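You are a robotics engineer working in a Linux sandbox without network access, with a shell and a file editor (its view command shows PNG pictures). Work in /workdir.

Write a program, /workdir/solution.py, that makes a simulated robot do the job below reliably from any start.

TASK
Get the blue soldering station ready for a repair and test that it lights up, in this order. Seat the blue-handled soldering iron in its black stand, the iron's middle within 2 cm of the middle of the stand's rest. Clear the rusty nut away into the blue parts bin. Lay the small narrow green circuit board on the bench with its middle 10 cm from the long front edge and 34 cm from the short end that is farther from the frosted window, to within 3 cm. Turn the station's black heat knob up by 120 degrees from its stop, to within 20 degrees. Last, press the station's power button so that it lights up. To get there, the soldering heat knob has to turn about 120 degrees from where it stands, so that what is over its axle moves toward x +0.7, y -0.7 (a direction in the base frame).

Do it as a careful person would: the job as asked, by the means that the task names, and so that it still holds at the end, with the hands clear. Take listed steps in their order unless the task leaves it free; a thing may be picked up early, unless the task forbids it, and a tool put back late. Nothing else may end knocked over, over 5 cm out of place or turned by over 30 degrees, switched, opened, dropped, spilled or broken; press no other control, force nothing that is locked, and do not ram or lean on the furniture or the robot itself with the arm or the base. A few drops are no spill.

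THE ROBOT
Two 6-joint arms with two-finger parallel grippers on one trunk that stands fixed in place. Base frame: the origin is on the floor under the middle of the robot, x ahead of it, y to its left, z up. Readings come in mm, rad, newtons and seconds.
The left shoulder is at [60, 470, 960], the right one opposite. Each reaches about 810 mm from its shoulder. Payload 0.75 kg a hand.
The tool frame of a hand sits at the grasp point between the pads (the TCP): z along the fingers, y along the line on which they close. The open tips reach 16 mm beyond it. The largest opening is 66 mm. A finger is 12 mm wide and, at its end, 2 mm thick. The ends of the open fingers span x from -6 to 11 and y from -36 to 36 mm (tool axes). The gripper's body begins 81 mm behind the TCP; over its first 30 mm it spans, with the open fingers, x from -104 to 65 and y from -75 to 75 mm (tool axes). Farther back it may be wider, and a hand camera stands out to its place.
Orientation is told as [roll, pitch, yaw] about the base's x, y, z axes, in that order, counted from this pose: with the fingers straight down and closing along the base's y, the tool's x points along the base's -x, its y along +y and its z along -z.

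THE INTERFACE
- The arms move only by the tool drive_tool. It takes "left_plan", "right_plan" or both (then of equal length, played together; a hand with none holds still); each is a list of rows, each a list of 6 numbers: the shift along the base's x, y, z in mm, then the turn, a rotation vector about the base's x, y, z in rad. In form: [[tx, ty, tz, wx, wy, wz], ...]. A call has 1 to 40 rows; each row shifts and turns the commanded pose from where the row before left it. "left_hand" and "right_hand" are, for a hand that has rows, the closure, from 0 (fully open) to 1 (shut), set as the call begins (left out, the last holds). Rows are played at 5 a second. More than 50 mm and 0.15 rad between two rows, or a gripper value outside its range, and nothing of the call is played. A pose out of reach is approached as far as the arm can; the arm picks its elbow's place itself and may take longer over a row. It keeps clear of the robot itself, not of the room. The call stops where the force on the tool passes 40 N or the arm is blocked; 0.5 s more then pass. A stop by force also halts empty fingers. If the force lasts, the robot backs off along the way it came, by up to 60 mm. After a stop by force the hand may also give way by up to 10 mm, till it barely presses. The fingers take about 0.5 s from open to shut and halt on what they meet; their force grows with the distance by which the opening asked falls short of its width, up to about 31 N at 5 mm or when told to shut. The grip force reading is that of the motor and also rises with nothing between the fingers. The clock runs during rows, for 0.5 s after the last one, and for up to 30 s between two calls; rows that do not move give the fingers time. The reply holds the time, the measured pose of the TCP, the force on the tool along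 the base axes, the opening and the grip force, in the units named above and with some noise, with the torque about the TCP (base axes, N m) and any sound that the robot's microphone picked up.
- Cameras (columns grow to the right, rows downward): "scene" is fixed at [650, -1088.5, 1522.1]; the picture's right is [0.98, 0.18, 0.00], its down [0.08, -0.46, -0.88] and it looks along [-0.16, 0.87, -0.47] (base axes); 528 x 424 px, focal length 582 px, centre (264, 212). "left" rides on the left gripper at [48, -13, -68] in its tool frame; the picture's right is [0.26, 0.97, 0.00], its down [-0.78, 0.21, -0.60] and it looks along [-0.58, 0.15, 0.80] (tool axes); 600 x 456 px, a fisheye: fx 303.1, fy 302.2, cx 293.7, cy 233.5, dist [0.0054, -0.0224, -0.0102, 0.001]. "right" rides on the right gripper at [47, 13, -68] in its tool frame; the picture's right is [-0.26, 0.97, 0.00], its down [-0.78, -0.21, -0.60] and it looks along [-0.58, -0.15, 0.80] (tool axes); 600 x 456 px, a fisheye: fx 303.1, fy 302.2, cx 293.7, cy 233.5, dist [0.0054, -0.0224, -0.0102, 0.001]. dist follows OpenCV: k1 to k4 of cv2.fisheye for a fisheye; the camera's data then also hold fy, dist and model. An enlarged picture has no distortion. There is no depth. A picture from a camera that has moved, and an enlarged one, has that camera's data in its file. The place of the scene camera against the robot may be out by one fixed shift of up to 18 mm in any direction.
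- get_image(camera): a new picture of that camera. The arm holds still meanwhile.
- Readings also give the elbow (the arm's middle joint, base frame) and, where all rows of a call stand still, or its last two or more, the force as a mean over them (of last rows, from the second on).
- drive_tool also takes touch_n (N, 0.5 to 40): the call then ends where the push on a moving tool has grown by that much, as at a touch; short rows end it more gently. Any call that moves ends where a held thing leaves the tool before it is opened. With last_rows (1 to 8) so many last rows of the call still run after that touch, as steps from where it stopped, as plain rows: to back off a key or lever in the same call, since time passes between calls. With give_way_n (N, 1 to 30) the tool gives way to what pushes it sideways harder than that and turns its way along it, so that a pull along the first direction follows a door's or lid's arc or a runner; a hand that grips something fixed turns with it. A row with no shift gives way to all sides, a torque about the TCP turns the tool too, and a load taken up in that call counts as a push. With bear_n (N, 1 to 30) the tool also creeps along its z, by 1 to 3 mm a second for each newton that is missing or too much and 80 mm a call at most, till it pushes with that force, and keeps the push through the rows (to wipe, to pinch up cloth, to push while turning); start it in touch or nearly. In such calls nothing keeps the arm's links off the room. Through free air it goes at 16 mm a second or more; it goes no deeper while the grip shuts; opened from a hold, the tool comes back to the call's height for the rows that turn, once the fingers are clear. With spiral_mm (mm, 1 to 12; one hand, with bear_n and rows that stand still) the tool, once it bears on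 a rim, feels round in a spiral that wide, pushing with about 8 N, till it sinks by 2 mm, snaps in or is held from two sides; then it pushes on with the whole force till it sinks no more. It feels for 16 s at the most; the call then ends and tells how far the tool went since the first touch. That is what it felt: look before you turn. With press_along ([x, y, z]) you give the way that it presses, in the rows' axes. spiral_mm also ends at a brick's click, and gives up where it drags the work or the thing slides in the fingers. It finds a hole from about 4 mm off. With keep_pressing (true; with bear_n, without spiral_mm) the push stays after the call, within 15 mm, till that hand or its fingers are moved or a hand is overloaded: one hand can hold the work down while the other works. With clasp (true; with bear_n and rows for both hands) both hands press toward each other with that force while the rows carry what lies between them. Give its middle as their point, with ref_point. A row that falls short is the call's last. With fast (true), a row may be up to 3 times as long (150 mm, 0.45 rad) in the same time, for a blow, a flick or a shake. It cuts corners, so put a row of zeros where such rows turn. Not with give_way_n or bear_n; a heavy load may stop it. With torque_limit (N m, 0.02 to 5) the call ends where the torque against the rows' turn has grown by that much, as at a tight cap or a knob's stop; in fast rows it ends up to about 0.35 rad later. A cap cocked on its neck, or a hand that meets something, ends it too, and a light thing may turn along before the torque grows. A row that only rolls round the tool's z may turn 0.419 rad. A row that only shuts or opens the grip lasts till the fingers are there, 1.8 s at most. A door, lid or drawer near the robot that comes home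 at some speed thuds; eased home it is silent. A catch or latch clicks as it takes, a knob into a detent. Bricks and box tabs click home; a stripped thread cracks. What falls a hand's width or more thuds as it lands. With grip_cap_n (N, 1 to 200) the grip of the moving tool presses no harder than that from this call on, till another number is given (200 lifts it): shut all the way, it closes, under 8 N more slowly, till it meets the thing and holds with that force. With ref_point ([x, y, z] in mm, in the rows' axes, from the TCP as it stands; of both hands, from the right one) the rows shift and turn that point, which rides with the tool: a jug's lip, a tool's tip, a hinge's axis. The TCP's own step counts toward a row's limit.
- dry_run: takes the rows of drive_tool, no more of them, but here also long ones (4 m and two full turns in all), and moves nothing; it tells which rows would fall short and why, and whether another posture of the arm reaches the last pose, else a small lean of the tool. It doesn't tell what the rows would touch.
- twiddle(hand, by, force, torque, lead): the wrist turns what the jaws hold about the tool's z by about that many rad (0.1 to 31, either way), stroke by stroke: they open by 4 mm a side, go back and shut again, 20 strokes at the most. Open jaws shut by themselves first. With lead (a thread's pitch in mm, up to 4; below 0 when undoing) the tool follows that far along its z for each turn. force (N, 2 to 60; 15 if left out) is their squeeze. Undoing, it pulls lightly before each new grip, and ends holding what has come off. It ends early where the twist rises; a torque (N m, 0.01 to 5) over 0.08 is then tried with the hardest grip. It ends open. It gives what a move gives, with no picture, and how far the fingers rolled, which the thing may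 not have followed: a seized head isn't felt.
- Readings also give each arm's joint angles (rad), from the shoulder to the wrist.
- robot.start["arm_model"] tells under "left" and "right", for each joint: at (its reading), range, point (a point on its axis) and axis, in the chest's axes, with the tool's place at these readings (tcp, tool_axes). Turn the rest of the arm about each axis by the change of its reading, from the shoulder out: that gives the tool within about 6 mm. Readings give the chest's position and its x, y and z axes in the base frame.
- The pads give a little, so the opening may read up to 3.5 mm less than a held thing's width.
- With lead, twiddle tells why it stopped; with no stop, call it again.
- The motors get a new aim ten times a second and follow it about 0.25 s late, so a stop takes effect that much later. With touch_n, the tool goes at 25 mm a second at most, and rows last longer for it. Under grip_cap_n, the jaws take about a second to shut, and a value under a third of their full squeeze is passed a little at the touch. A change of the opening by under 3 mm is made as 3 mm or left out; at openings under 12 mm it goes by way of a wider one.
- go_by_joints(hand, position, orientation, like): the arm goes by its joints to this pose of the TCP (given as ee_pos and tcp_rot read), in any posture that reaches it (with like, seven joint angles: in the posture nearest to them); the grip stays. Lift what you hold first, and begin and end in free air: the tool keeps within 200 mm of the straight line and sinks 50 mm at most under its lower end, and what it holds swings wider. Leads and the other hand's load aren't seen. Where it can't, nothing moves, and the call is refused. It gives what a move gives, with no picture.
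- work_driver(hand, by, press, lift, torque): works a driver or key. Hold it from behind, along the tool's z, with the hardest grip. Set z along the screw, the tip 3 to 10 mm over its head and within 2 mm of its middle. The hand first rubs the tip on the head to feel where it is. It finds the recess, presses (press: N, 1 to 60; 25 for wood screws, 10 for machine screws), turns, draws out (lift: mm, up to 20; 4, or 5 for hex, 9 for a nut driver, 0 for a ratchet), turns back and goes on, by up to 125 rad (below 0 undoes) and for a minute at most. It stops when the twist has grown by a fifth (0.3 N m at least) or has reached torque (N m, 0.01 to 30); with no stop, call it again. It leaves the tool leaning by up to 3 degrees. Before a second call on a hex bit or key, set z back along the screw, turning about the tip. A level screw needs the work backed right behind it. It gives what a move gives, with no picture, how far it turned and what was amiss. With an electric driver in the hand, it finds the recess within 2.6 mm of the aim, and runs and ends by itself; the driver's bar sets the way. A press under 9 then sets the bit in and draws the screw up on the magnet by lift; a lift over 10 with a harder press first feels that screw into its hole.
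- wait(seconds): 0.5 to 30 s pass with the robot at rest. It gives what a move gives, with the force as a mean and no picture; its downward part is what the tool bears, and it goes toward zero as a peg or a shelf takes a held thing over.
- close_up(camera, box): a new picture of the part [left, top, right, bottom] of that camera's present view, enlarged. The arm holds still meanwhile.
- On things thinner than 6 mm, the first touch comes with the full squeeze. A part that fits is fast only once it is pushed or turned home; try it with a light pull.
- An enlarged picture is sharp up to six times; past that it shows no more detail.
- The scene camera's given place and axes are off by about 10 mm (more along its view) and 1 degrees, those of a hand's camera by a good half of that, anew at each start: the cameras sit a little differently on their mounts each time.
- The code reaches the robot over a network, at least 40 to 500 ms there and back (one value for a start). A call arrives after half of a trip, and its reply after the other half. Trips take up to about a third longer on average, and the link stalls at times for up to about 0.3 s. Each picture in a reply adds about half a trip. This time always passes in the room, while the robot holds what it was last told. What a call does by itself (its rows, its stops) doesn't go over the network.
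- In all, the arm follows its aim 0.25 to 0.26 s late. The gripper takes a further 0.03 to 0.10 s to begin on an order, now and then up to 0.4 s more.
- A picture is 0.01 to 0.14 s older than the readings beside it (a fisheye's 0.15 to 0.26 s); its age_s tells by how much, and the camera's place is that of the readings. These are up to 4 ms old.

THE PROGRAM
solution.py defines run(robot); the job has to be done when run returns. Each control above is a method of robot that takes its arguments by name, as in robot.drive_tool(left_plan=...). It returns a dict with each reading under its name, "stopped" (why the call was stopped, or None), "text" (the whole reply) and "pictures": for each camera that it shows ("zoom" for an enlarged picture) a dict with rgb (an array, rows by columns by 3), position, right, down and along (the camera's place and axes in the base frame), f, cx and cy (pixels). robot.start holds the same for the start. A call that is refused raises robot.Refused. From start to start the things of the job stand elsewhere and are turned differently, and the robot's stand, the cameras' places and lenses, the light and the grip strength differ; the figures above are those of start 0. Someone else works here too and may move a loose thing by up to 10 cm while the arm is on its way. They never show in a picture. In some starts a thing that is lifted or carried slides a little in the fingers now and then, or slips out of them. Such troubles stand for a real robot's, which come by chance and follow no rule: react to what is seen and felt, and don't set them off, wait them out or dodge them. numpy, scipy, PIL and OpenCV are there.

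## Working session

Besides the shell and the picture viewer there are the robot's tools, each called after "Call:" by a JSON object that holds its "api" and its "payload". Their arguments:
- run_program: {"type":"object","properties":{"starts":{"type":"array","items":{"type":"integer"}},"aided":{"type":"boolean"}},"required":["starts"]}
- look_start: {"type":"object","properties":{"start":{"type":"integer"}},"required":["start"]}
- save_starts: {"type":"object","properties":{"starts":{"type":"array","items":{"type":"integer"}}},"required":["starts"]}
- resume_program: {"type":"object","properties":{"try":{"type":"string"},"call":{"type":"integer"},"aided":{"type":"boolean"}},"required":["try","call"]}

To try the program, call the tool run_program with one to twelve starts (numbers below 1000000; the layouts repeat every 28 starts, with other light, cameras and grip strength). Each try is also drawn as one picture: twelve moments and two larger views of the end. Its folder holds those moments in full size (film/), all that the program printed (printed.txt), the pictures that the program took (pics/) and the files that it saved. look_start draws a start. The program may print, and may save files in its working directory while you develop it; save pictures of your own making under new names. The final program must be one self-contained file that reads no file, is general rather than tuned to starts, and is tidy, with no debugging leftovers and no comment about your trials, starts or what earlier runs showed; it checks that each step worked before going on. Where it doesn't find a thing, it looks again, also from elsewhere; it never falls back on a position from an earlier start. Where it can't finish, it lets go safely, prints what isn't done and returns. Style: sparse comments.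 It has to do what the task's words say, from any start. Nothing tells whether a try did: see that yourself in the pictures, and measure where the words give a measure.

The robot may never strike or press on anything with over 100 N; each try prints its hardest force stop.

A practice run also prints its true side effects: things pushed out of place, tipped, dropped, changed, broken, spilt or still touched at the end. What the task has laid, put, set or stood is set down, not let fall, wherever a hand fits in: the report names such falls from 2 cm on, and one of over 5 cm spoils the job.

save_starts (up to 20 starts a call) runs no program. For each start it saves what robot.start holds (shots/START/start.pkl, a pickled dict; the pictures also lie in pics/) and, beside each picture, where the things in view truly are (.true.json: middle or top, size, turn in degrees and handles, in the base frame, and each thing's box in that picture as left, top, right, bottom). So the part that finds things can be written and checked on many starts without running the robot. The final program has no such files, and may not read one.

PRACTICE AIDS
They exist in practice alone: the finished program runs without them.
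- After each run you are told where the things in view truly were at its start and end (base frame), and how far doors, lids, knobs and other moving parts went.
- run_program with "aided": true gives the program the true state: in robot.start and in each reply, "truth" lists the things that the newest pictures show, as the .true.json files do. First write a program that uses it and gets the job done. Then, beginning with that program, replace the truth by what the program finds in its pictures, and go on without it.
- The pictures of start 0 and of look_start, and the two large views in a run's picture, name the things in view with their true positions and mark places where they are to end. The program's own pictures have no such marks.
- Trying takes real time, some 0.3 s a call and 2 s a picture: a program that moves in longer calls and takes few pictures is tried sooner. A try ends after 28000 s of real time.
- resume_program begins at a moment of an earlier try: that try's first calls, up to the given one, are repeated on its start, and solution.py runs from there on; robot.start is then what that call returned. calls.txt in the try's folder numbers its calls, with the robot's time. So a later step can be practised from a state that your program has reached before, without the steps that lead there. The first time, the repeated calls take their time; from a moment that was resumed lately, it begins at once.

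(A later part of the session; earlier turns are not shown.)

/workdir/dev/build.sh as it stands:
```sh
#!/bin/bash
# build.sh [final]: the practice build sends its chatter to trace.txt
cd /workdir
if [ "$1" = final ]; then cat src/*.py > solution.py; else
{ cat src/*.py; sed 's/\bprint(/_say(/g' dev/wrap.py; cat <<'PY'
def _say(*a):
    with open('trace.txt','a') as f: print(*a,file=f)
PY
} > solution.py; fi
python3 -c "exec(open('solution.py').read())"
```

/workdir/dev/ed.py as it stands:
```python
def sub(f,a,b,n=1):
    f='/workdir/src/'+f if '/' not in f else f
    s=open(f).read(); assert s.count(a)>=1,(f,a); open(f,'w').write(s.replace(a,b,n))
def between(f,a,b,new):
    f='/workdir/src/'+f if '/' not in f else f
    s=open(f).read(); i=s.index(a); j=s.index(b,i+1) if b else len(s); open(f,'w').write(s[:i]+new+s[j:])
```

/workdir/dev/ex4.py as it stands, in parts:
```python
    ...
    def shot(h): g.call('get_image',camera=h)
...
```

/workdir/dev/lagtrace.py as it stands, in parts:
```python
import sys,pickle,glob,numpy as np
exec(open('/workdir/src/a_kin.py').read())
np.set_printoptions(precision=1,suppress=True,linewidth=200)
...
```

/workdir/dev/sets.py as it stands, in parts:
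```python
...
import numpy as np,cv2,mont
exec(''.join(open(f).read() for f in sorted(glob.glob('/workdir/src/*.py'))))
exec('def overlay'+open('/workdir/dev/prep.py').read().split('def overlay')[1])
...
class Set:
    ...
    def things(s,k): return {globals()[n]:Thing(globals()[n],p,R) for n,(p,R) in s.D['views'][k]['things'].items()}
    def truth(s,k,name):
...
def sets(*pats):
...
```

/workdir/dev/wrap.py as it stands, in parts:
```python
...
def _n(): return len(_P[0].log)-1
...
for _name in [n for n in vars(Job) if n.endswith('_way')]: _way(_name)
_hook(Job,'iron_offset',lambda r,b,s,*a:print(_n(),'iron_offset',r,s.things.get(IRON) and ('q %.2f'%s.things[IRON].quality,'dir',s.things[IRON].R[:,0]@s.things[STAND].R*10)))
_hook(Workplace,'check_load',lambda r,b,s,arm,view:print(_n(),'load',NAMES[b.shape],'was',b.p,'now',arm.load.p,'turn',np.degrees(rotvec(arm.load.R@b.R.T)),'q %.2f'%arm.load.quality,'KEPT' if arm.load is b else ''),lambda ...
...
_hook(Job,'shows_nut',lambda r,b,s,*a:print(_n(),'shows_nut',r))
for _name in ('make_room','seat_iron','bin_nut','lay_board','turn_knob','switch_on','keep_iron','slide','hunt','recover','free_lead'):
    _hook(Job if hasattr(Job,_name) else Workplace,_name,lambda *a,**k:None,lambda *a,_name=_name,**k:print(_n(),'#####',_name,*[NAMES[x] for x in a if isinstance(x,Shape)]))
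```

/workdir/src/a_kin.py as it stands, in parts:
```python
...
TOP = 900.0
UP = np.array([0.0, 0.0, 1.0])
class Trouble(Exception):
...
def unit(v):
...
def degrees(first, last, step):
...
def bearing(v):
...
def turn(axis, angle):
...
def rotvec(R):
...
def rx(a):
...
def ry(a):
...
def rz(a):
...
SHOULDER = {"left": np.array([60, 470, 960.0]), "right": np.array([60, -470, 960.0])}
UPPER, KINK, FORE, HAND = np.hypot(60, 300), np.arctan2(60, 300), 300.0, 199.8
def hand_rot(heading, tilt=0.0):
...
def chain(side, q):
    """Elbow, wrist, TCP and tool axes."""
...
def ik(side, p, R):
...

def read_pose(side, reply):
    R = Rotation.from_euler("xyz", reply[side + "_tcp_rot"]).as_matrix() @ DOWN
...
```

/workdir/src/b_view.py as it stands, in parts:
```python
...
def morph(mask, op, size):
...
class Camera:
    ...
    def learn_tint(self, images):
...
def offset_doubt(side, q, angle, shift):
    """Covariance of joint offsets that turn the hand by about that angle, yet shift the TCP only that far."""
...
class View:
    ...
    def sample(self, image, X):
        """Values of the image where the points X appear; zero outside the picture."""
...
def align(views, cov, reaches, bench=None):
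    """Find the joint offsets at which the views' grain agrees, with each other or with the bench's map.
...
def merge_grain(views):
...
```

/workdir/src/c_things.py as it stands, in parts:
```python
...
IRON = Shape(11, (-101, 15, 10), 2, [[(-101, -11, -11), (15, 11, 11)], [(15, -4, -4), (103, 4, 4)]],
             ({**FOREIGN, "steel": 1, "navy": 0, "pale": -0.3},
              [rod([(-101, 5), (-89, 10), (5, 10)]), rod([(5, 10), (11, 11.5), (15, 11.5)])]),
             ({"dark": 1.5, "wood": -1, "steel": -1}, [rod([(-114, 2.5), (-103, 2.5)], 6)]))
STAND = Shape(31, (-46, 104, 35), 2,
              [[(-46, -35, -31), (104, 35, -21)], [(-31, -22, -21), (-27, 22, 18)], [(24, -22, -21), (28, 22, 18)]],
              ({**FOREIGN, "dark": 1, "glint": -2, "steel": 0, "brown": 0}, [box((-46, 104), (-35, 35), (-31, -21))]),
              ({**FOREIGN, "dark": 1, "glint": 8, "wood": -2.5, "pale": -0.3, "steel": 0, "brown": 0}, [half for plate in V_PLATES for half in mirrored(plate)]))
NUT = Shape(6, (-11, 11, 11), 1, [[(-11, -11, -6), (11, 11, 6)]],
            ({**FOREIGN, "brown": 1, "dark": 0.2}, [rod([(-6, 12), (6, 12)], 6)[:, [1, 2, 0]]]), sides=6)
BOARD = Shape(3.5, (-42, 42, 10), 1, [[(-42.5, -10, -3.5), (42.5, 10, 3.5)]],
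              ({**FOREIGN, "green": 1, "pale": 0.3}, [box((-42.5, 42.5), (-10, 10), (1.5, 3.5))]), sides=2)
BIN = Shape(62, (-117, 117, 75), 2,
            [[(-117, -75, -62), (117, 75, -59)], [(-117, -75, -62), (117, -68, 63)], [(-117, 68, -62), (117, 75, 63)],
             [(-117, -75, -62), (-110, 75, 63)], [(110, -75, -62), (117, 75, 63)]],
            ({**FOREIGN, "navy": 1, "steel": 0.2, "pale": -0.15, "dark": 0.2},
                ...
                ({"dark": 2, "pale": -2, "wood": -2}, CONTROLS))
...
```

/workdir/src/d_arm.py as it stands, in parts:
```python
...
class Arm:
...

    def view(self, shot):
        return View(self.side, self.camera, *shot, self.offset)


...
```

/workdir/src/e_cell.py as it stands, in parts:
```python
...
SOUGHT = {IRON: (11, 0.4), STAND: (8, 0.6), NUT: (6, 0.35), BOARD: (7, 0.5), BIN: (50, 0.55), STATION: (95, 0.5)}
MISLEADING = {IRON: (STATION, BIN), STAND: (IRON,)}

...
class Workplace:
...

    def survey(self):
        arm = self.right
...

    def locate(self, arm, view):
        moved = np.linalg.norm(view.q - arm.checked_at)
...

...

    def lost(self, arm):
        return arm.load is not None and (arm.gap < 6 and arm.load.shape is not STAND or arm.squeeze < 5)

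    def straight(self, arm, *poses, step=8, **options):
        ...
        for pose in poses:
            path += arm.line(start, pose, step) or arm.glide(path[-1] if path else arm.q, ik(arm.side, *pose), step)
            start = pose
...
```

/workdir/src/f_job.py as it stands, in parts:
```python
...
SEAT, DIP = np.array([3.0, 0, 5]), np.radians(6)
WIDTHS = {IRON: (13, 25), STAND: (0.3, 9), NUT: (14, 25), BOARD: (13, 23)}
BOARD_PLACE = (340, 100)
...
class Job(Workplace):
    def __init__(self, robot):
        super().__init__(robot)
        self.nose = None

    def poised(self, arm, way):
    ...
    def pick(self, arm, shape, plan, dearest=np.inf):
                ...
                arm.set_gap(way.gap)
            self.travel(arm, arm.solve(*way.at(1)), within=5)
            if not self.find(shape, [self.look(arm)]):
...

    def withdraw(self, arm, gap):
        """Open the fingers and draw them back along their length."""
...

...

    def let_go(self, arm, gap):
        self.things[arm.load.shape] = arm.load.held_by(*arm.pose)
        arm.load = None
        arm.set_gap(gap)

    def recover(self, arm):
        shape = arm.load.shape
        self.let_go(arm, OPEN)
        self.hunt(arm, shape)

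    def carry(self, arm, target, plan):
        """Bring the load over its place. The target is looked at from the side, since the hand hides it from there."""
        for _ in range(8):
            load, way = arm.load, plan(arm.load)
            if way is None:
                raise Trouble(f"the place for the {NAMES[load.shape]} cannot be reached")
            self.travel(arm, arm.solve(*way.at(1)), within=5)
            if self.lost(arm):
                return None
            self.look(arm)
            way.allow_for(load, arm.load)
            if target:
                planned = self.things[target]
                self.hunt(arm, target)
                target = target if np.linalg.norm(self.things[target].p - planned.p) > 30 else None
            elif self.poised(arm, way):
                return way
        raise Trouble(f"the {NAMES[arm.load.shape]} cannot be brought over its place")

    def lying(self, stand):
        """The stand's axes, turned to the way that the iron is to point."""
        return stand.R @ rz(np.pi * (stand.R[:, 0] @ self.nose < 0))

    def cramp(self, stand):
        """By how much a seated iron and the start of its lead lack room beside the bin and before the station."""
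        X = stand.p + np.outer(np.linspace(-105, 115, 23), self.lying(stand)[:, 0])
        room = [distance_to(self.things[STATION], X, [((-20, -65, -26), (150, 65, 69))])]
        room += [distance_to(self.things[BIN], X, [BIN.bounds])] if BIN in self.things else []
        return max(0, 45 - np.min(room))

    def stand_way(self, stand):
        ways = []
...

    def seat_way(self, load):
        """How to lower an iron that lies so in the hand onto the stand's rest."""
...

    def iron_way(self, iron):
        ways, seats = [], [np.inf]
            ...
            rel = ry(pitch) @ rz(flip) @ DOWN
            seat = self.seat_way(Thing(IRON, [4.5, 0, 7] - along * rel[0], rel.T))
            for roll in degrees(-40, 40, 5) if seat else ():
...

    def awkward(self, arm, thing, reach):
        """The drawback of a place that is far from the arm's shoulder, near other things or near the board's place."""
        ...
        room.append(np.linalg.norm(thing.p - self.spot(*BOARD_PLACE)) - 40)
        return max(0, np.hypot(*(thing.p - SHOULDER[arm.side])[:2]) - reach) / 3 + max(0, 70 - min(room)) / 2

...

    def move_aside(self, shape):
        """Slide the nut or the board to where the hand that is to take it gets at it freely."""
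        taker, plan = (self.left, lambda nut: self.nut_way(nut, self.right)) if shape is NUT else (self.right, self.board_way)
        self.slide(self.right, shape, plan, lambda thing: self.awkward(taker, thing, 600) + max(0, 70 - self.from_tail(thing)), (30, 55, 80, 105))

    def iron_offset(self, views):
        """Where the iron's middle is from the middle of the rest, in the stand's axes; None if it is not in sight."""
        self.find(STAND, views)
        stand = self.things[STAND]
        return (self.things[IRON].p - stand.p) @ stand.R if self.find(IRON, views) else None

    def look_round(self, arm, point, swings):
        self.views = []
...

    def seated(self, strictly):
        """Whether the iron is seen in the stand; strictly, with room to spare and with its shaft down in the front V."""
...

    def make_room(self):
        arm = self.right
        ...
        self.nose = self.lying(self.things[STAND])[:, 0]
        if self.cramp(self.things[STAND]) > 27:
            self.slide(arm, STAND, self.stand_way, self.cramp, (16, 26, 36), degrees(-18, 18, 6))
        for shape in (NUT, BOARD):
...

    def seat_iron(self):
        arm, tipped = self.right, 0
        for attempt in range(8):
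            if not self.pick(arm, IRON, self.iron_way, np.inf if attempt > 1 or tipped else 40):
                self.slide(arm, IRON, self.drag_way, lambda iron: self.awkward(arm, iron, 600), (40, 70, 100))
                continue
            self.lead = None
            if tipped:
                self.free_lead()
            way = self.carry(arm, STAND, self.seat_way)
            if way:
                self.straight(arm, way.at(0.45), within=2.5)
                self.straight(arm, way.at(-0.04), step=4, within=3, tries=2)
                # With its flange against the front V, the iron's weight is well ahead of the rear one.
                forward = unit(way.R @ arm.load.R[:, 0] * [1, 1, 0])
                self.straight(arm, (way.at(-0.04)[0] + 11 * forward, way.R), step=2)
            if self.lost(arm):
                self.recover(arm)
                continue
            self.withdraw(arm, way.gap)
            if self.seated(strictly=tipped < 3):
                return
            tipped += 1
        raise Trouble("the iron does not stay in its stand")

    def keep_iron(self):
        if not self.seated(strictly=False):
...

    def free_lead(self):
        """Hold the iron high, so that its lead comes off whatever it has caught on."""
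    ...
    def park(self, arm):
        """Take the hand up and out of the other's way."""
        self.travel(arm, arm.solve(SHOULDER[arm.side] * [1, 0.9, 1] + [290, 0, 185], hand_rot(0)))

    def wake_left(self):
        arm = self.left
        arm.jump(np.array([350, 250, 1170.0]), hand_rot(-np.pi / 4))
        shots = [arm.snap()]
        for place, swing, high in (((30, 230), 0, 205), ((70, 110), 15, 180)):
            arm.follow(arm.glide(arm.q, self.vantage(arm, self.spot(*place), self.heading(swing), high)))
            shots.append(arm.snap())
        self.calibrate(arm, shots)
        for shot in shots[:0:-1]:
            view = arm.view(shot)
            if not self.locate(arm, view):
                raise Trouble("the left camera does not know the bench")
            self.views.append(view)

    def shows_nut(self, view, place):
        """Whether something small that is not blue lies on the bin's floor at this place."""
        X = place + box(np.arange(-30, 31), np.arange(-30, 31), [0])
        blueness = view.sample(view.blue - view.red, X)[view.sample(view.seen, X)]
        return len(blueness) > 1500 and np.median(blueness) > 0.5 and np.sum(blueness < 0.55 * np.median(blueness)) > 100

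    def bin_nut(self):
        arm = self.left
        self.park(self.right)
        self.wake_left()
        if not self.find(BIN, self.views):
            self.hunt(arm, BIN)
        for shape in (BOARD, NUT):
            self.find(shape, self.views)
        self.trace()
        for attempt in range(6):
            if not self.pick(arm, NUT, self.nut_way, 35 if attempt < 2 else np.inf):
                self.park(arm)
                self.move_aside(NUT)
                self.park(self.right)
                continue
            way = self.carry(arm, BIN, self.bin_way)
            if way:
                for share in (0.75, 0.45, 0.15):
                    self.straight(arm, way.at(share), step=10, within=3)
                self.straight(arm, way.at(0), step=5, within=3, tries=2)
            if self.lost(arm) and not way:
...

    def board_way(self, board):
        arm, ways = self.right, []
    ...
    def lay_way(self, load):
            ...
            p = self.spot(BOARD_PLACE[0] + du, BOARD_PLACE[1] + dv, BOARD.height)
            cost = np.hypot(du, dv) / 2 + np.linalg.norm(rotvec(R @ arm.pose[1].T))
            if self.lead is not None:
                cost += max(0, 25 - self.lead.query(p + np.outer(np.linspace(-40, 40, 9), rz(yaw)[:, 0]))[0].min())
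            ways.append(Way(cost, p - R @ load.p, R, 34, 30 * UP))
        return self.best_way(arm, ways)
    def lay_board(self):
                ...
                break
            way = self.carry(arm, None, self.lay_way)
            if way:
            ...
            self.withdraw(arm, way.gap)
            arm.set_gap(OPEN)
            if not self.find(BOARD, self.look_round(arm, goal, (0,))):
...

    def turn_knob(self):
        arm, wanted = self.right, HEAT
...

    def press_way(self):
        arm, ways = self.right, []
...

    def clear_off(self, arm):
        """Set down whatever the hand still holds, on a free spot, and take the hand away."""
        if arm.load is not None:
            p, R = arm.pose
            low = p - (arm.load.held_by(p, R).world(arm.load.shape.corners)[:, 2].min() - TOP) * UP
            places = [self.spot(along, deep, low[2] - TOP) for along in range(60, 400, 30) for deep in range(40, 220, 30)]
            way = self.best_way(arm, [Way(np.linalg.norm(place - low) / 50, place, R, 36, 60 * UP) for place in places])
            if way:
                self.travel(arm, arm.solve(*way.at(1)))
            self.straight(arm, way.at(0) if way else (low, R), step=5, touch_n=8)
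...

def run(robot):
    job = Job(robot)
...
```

View /workdir/dev/a.png

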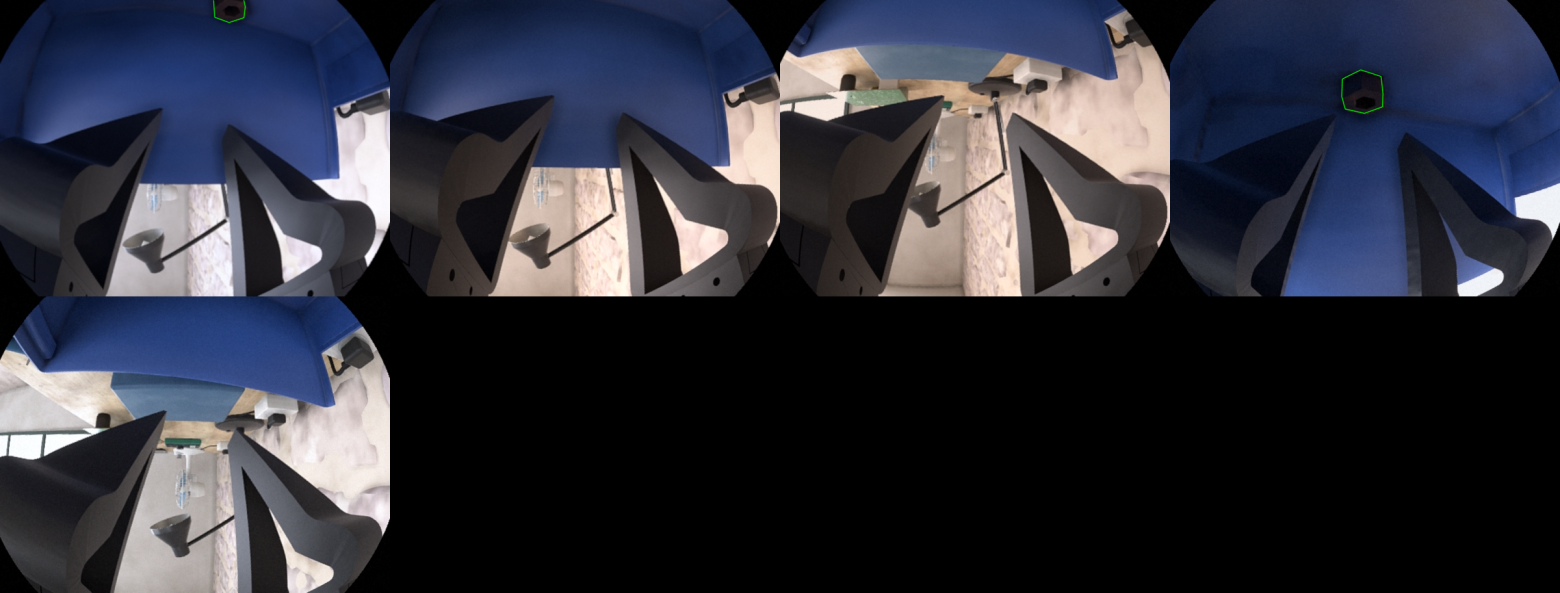

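```bash
cd /workdir; python3 - <<'E'
exec(open('/workdir/dev/ed.py').read())
sub('a_kin.py','''def read_pose''','''def nearest(side, p, R):
    """Joint angles for this pose, drawn in toward the shoulder if the arm is too short."""
    w = p - R[:, 2] * HAND - SHOULDER[side]
    return ik(side, p - w * max(0, 1 - (UPPER + FORE - 3) / np.linalg.norm(w)), R)


def read_pose''')
f='e_cell.py'
sub(f,"arm.glide(path[-1] if path else arm.q, ik(arm.side, *pose), step)","arm.glide(path[-1] if path else arm.q, nearest(arm.side, *pose), step)")
sub(f,'''    def lost(self, arm):''','''    def approach(self, arm, way):
        self.travel(arm, nearest(arm.side, *way.at(1)), within=5)

    def lost(self, arm):''')
between(f,"    def survey(self):","    def locate(",'''    def sight_station(self, arm):
        """Look round from high up till the station shows."""
        shots = []
        for x, y, heading in ((350, -200, 45), (350, -200, 10), (350, -200, 80), (420, -280, 45), (330, -100, 25)):
            arm.jump(np.array([x, y, 1170.0]), hand_rot(np.radians(heading)))
            shots.append(arm.snap())
            arm.camera.learn_tint([shot[0] for shot in shots])
            station = search(STATION, [arm.view(shots[-1])], lambda X: True, SOUGHT[STATION][0])
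            if station and station.quality > SOUGHT[STATION][1]:
                return station, shots[-1]
        raise Trouble("the station is not in sight")

    def survey(self):
        """Map the bench's grain and find its edges, with more pictures if the first ones do not do."""
        arm = self.right
        station, *shots = self.sight_station(arm)
        facing = bearing(station.R[:, 0])
        for places in SURVEY:
            for out, aside, high, swing in places:
                arm.follow(arm.glide(arm.q, self.vantage(arm, station.world([-out, aside, 0]), facing + swing, high)))
                shots.append(arm.snap())
            if not arm.calibrate(shots):
                continue
            self.views, n = [arm.view(shot) for shot in shots], len(shots)
            shared = np.kron(np.ones((n, n)), offset_doubt(arm.side, arm.read, 0.05, 3))
            if align(self.views, shared + np.eye(6 * n) * 0.004**2, (25, 8, 4))[1] < 0.4:
                continue
            station = fit(station, self.views)
            if bench := find_bench(self.views, station):
                break
        else:
            raise Trouble("the bench cannot be made out")
        arm.offset, arm.doubt, arm.checked_at = self.views[-1].offset, np.eye(6) * 0.003**2, arm.read
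        self.grain, self.things[STATION], (self.corner, self.axes) = merge_grain(self.views), station, bench
        for shape in (BIN, STAND, IRON, NUT, BOARD):
            self.find(shape, self.views)
        self.trace()

''')
sub(f,'''MISLEADING =''','''# Places to look from, in rounds: how far before the station, to its left and over the bench, and the hand's turn.
SURVEY = [[(235, -60, 195, 0), (130, 30, 180, 0), (240, 150, 190, 0), (170, 235, 180, 0.25)],
          [(290, 220, 220, -0.4), (280, 40, 220, 0.4)], [(200, -120, 200, 0.5), (200, 80, 170, -0.5)]]
MISLEADING =''')
sub('d_arm.py','''    def view(self, shot):''','''    def calibrate(self, shots):
        images = [shot[0] for shot in shots]
        self.camera.learn_tint(images)
        return self.camera.calibrate(images, np.mean([shot[2] for shot in shots]))

    def view(self, shot):''')
f='f_job.py'
s=open('/workdir/src/'+f).read().replace("self.travel(arm, arm.solve(*way.at(1)), within=5)","self.approach(arm, way)"); open('/workdir/src/'+f,'w').write(s)
sub(f,"NUT: (14, 25)","NUT: (14, 29)")
sub(f,"        self.nose = None\n","        self.nose = self.home = None\n")
between(f,"    def withdraw(self","    def lying(",'''    def let_go(self, arm, gap):
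        if arm.load is not None:
            self.things[arm.load.shape], arm.load = arm.load.held_by(*arm.pose), None
        arm.set_gap(gap)

    def withdraw(self, arm, gap):
        """Open the fingers and draw them back along their length."""
        self.let_go(arm, gap)
        p, R = arm.pose
        self.straight(arm, (p - 45 * R[:, 2], R))

    def overhang(self, thing):
        """By how much a thing comes too near the bench's edges."""
        return max(0, 12 + thing.shape.footprint[2] - ((thing.world(thing.shape.middle) - self.corner) @ self.axes)[:2].min())

    def slide(self, arm, shape, plan, drawback, lengths, yaws=(0,)):
        """Grip a thing and slide it over the bench to the place with the least drawback."""
        if not self.pick(arm, shape, plan):
            raise Trouble(f"the {NAMES[shape]} cannot be reached")
        (p, R), ways = arm.pose, []
        start = arm.load.held_by(p, R)
        for angle, length, yaw in itertools.product(degrees(0, 340, 20), lengths, yaws):
            moved = Thing(shape, start.p + rz(angle) @ [length, 0, 0], rz(yaw) @ start.R)
            end = moved.p + rz(yaw) @ (p - start.p)
            cost = drawback(moved) + self.overhang(moved) + length / 10 + 10 * abs(yaw)
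            ways.append(Way(cost, end, rz(yaw) @ R, 30, (p - end) / 2, (0, 0, -yaw / 2)))
        way = self.best_way(arm, ways)
        if way:
            self.straight(arm, way.at(0), step=6, within=4, tries=2)
        self.withdraw(arm, arm.gap + 18)
        self.hunt(arm, shape)
        self.trace()

    def near_lead(self, thing):
        """By how much a thing that lies on the bench comes too near the lead."""
        X = thing.world(np.outer(np.linspace(*thing.shape.footprint[:2], 9), [1, 0, 0]))
        return 0 if self.lead is None else max(0, 28 - self.lead.query(X)[0].min())

    def lower(self, arm, way):
        """Go down the way till the load rests."""
        self.straight(arm, way.at(0.45), within=2.5)
        self.straight(arm, way.at(-0.035), step=4, within=3, tries=2)

    def set_down(self, arm, drawback=lambda thing: 0):
        """Put the load, if it is still there, on the free spot nearby that has the least drawback."""
        if self.lost(arm):
            return self.let_go(arm, OPEN)
        (p, R), shape, ways = arm.pose, arm.load.shape, []
        start = arm.load.held_by(p, R)
        for along, deep, yaw in itertools.product(range(30, 420, 25), range(30, 260, 25), (0, -0.5, 0.5)):
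            moved = Thing(shape, self.spot(along, deep, shape.height), rz(yaw) @ start.R)
            cost = drawback(moved) + self.overhang(moved) + self.near_lead(moved) + np.linalg.norm(moved.p - start.p) / 12 + 4 * abs(yaw)
            ways.append(Way(cost, moved.p + rz(yaw) @ (p - start.p), rz(yaw) @ R, 36, 30 * UP))
        way = self.best_way(arm, ways) or Way(0, p + (TOP + shape.height - start.p[2]) * UP, R, 36, 30 * UP)
        self.approach(arm, way)
        if not self.lost(arm):
            self.locate(arm, arm.view(arm.snap()))
            self.lower(arm, way)
        self.withdraw(arm, way.gap)

    def carry(self, arm, target, plan):
        """Bring the load over its place, or else be rid of it. The hand hides the target from there, so it looks from beside it."""
        for _ in range(8):
            load, way = arm.load, plan(arm.load)
            if way is None:
                break
            self.approach(arm, way)
            if self.lost(arm):
                break
            self.look(arm)
            way.allow_for(load, arm.load)
            if target:
                planned = self.things[target]
                self.hunt(arm, target)
                target = target if np.linalg.norm(self.things[target].p - planned.p) > 30 else None
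            elif self.poised(arm, way):
                return way
        self.set_down(arm)
        return None

''')
between(f,"    def seat_way(","    def iron_way(",'''    def seat_way(self, load, misses=degrees(-24, 24, 8)):
        """How to lower an iron that lies so in the hand onto the rest; if it comes in askew, it swings between the pads."""
        arm, stand, ways = self.right, self.things[STAND], []
        for flip, roll, miss in itertools.product((0, np.pi), degrees(-60, 60, 10), misses):
            lying = self.lying(stand) @ rz(flip)
            R = lying @ ry(DIP + miss) @ rx(roll) @ load.R.T
            if -R[2, 2] > 0.7:
                ways.append(Way(10 * flip + lean(R) + 200 * miss**2, stand.p + lying @ SEAT - R @ load.p, R, 36, 45 * UP))
        held, arm.load = arm.load, load
        way = self.best_way(arm, ways, rests_on=(STAND,))
        arm.load = held
        return way

''')
sub(f,"- along * rel[0], rel.T))","- along * rel[0], rel.T), [0])")
between(f,"    def move_aside(","    def iron_offset(",'''    def move_aside(self, shape):
        """Put the nut or the board where the hand that is to take it gets at it freely."""
        taker, plan = (self.left, lambda nut: self.nut_way(nut, self.right)) if shape is NUT else (self.right, self.board_way)
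        if self.pick(self.right, shape, plan):
            self.set_down(self.right, lambda thing: self.awkward(taker, thing) + max(0, 60 - self.from_tail(thing)))
            self.hunt(self.right, shape)
            self.trace()

''')
sub(f,"def awkward(self, arm, thing, reach):","def awkward(self, arm, thing):")
sub(f,"[:2]) - reach) / 3 + max(0, 70 - min(room)) / 2","[:2]) - 610) / 2.5 + max(0, 60 - min(room)) / 2")
sub(f,"self.awkward(arm, iron, 600)","self.awkward(arm, iron)")
between(f,"    def iron_offset(","    def look_round(","")
between(f,"    def seated(","    def make_room(",'''    def iron_offset(self, swings=(-25, 25)):
        """How far the iron's middle is from that of the rest."""
        arm = self.right
        arm.set_gap(OPEN)
        views = self.look_round(arm, self.things[STAND].p, swings)
        for shape in (STAND, IRON):
            if not self.find(shape, views):
                self.hunt(arm, shape)
        self.trace()
        return np.linalg.norm(self.things[IRON].p - self.things[STAND].p)

''')
sub(f,'''        if self.cramp(self.things[STAND]) > 27:
            self.slide(arm, STAND, self.stand_way, self.cramp, (16, 26, 36), degrees(-18, 18, 6))''','''        self.home = self.things[STAND]
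        if self.cramp(self.home) > 27:
            self.slide(arm, STAND, self.stand_way, lambda stand: self.cramp(stand) + 10 * max(0, self.strayed(stand) - 34),
                       (16, 25, 33), degrees(-18, 18, 6))''')
sub(f,'''    def stand_way(''','''    def strayed(self, stand):
        return max(np.linalg.norm(stand.world(X) - self.home.world(X)) for X in (0 * UP, STAND.middle))

    def stand_way(''')
between(f,"    def seat_iron(","    def free_lead(",'''    def seat_iron(self):
        arm, tipped = self.right, 0
        for attempt in range(9):
            if not self.pick(arm, IRON, self.iron_way, np.inf if attempt > 1 or tipped else 40):
                self.slide(arm, IRON, self.drag_way, lambda iron: self.awkward(arm, iron), (40, 70, 100))
                continue
            self.lead = None
            if tipped:
                self.free_lead()
            if way := self.carry(arm, STAND, self.seat_way):
                self.lower(arm, way)
                # With its flange against the front V, the iron's weight is well ahead of the rear one.
                forward = unit(way.R @ arm.load.R[:, 0] * [1, 1, 0]) * (11 if self.strayed(self.things[STAND]) < 38 else 6)
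                self.straight(arm, (way.at(-0.035)[0] + forward, way.R), step=2)
                self.withdraw(arm, way.gap)
            offset = self.iron_offset()
            if offset < 17.5 and self.things[IRON].R[2, 0] < 0.08 or offset < 18.5 and tipped > 1:
                return
            tipped += offset < 40
        raise Trouble("the iron does not stay in its stand")

    def keep_iron(self):
        if self.iron_offset() > 19 and self.iron_offset((5, -45)) > 19:
            self.seat_iron()

''')
between(f,"    def wake_left(","    def board_way(",'''    def wake_left(self):
        """Calibrate the left camera and find its place on the bench's map."""
        arm = self.left
        arm.jump(np.array([350, 250, 1170.0]), hand_rot(-np.pi / 4))
        shots = [arm.snap()]
        for place, swing, high in (((30, 230), 0, 205), ((70, 110), 15, 180), ((110, 170), -25, 190), ((60, 60), 45, 210)):
            arm.follow(arm.glide(arm.q, self.vantage(arm, self.spot(*place), self.heading(swing), high)))
            shots.append(arm.snap())
            if len(shots) > 2 and arm.calibrate(shots):
                views = [view for view in map(arm.view, shots[:0:-1]) if self.locate(arm, view)]
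                if len(views) > 1:
                    self.views += views
                    return
        raise Trouble("the left camera does not know the bench")

    def shows_nut(self, view):
        """Whether a small dark lump that is not blue lies on the bin's floor."""
        X = self.things[BIN].world(np.dstack(np.meshgrid(np.arange(-112, 113), np.arange(-72, 73), [-53])))
        seen, blueness = view.sample(view.seen, X), view.sample(view.blue - view.red, X)
        if seen.sum() < 1500 or np.median(blueness[seen]) < 0.5:
            return False
        lumps = morph(seen & (blueness < 0.55 * np.median(blueness[seen])), cv2.MORPH_OPEN, 9)
        _, label, sizes, _ = cv2.connectedComponentsWithStats(lumps.astype(np.uint8))
        return any(area > 120 and max(width, height) < 60 and np.median(view.sample(view.light, X[label == k])) < -0.7
                   for k, (_, _, width, height, area) in enumerate(sizes))

    def drop_nut(self, arm):
        """Release the held nut on the bin's floor; whether it is then seen there."""
        way, binned = self.carry(arm, BIN, self.bin_way), False
        if way:
            for share in (0.75, 0.45, 0.15):
                self.straight(arm, way.at(share), step=10, within=3)
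            self.straight(arm, way.at(0), step=5, within=3, tries=2)
            self.let_go(arm, way.gap)
            for share in (0.15, 0.45, 0.75, 1):
                self.straight(arm, way.at(share), step=10, within=4)
                binned = binned or self.shows_nut(arm.view(arm.snap()))
        for swing in (60, -60):
            if not binned:
                arm.set_gap(OPEN)
                self.travel(arm, self.vantage(arm, self.things[BIN].world([0, 0, 0]) + 30 * self.axes[:, 0], self.heading(swing), 210))
                binned = self.shows_nut(self.look(arm))
        return binned

    def bin_nut(self):
        arm = self.left
        self.park(self.right)
        self.wake_left()
        if not self.find(BIN, self.views):
            self.hunt(arm, BIN)
        for shape in (BOARD, NUT):
            self.find(shape, self.views)
        self.trace()
        for attempt in range(6):
            if not self.pick(arm, NUT, self.nut_way, 35 if attempt < 2 else np.inf):
                self.park(arm)
                self.move_aside(NUT)
                self.park(self.right)
                continue
            if not self.drop_nut(arm):
                self.hunt(arm, NUT)
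                if distance_to(self.things[BIN], self.things[NUT].p, [BIN.bounds]) > 0:
                    continue
            del self.things[NUT]
            return self.park(arm)
        raise Trouble("the nut does not get into the bin")

''')
sub(f,'''            cost = np.hypot(du, dv) / 2 + np.linalg.norm(rotvec(R @ arm.pose[1].T))
            if self.lead is not None:
                cost += max(0, 25 - self.lead.query(p + np.outer(np.linspace(-40, 40, 9), rz(yaw)[:, 0]))[0].min())
''','''            cost = np.hypot(du, dv) / 2 + np.linalg.norm(rotvec(R @ arm.pose[1].T)) + self.near_lead(Thing(BOARD, p, rz(yaw)))
''')
between(f,"            way = self.carry(arm, None, self.lay_way)","            arm.set_gap(OPEN)",'''            if way := self.carry(arm, None, self.lay_way):
                self.lower(arm, way)
                self.withdraw(arm, way.gap)
''')
between(f,"    def turn_knob(","    def press_way(",'''    def read_knob(self, arm, way):
        """The pointer's angle, seen from the start of the way or, where the lead hangs before it, from elsewhere."""
        others = ([Way(0, *self.panel_pose(KNOB + [-out, 0, 5], rise, side), 34, -45 * self.panel_pose(KNOB, rise, side)[1][:, 2])
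                   for out in (0, 20, 40)] for rise, side in ((0.5, 0), (1.15, 0), (0.7, 0.35), (0.7, -0.35)))
        for way in itertools.chain([way], (self.best_way(arm, [Way(0, *w.at(1), 34, 0 * UP) for w in ways]) for ways in others)):
            view = self.face_panel(arm, way) if way and way.cost < 60 else None
            if view and (angle := self.pointer(view)) is not None:
                return angle
        return None

    def turn_knob(self):
        arm, wanted = self.right, HEAT
        arm.set_gap(34)
        for _ in range(14):
            angle = self.read_knob(arm, self.stroke_way(wanted))
            wanted = wanted if angle is None else STOP + HEAT - angle
            if abs(wanted) < np.radians(8):
                return
            way = self.stroke_way(wanted)
            if not self.poised(arm, way):
                if not self.face_panel(arm, way):
                    continue
                way = self.stroke_way(wanted)
            rise, first, last = way.stroke
            self.straight(arm, way.at(0.5), within=2.5)
            self.straight(arm, way.at(0), step=5, within=2.5, tries=2)
            arm.set_gap(0)
            if 14 < arm.gap < 25:
                rolls = np.linspace(first, last, 2 + int(abs(last - first) / 0.05))[1:]
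                arm.follow([nearest(arm.side, *self.knob_pose(rise, roll)) for roll in rolls])
                wanted -= 0.8 * (last - first)
            self.withdraw(arm, 34)
        raise Trouble("the heat knob does not get to its mark")

''')
between(f,"    def read_knob(","    def turn_knob(",'''    def glimpse_way(self, rise, side):
        p, R = self.panel_pose(KNOB, rise, side)
        return self.best_way(self.right, [Way(back / 20, p - back * R[:, 2], R, 34, -5 * R[:, 2]) for back in (30, 50, 70)])

    def read_knob(self, arm, way):
        """The pointer's angle, seen from the start of the way or, where the lead hangs before it, from elsewhere."""
        others = itertools.starmap(self.glimpse_way, ((0.5, 0), (1.1, 0), (0.7, 0.35), (0.7, -0.35)))
        for way in itertools.chain([way], (other for other in others if other and other.cost < 25)):
            view = self.face_panel(arm, way)
            if view and (angle := self.pointer(view)) is not None:
                return angle
        return None

''')
between(f,"    def clear_off(","def run(",'''    def clear_off(self, arm):
        """Set down whatever the hand still holds, and take the hand away."""
        if arm.load is not None:
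            self.set_down(arm)
        if self.corner is not None:
            self.park(arm)


''')
sub(f,"self.travel(arm, arm.solve(SHOULDER[arm.side] * [1, 0.9, 1]","self.travel(arm, nearest(arm.side, SHOULDER[arm.side] * [1, 0.9, 1]")
sub('/workdir/dev/wrap.py',"print(_n(),'iron_offset',r,s.things.get(IRON) and","print(_n(),'iron_offset',(s.things[IRON].p-s.things[STAND].p)@s.things[STAND].R,'strayed %.0f'%s.strayed(s.things[STAND]),s.things.get(IRON) and")
sub('/workdir/dev/wrap.py',"'hunt','recover',","'hunt','set_down','move_aside',")
E
dev/build.sh; cat > /tmp/t.py <<'E'
exec(open('/workdir/dev/sets.py').read())
class J: pass
for S in sets('017*','014*'):
    out=[]
    for k in S.keys:
        t=S.truth(k,'rusty nut'); j=J(); j.things=S.things(k)
        if BIN not in j.things or S.D['views'][k]['side']!='left': continue
        b=j.things[BIN]; r=Job.shows_nut(j,S.view(k)); ins=t and distance_to(b,np.array(t['centre'],float),[BIN.bounds])<-3
        if r or ins: out.append(f"{k}:{'IN' if ins else 'out'} {r}")
    print(S.run,*out)
E
python3 /tmp/t.py
```

```text
017_start0 79:IN True
017_start10 88:IN True
017_start11
017_start15 94:out True 106:IN True
017_start17 111:IN True 113:IN True
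017_start2
017_start20 75:IN True
017_start21 77:IN True
017_start27 75:IN True 77:IN False 79:IN False 81:IN False 83:IN True
017_start3 112:IN True
017_start8 64:IN True
014_start0 50:out True 59:IN True 61:IN True 63:IN False 65:IN False
014_start11
014_start4
```

```bash
cd /workdir; python3 - <<'E'
exec(open('/workdir/dev/ed.py').read())
f='f_job.py'
sub(f,'''            if not self.pick(arm, IRON, self.iron_way, np.inf if attempt > 1 or tipped else 40):''','''            may_drag = attempt < 2 and (IRON not in self.things or np.linalg.norm(self.things[IRON].p - self.things[STAND].p) > 100)
            if not self.pick(arm, IRON, self.iron_way, 40 if may_drag else np.inf):''')
sub(f,"self.things[BIN].world([0, 0, 0]) + 30","self.things[BIN].p + 30")
E
dev/build.sh
```

```text
(no output)
```

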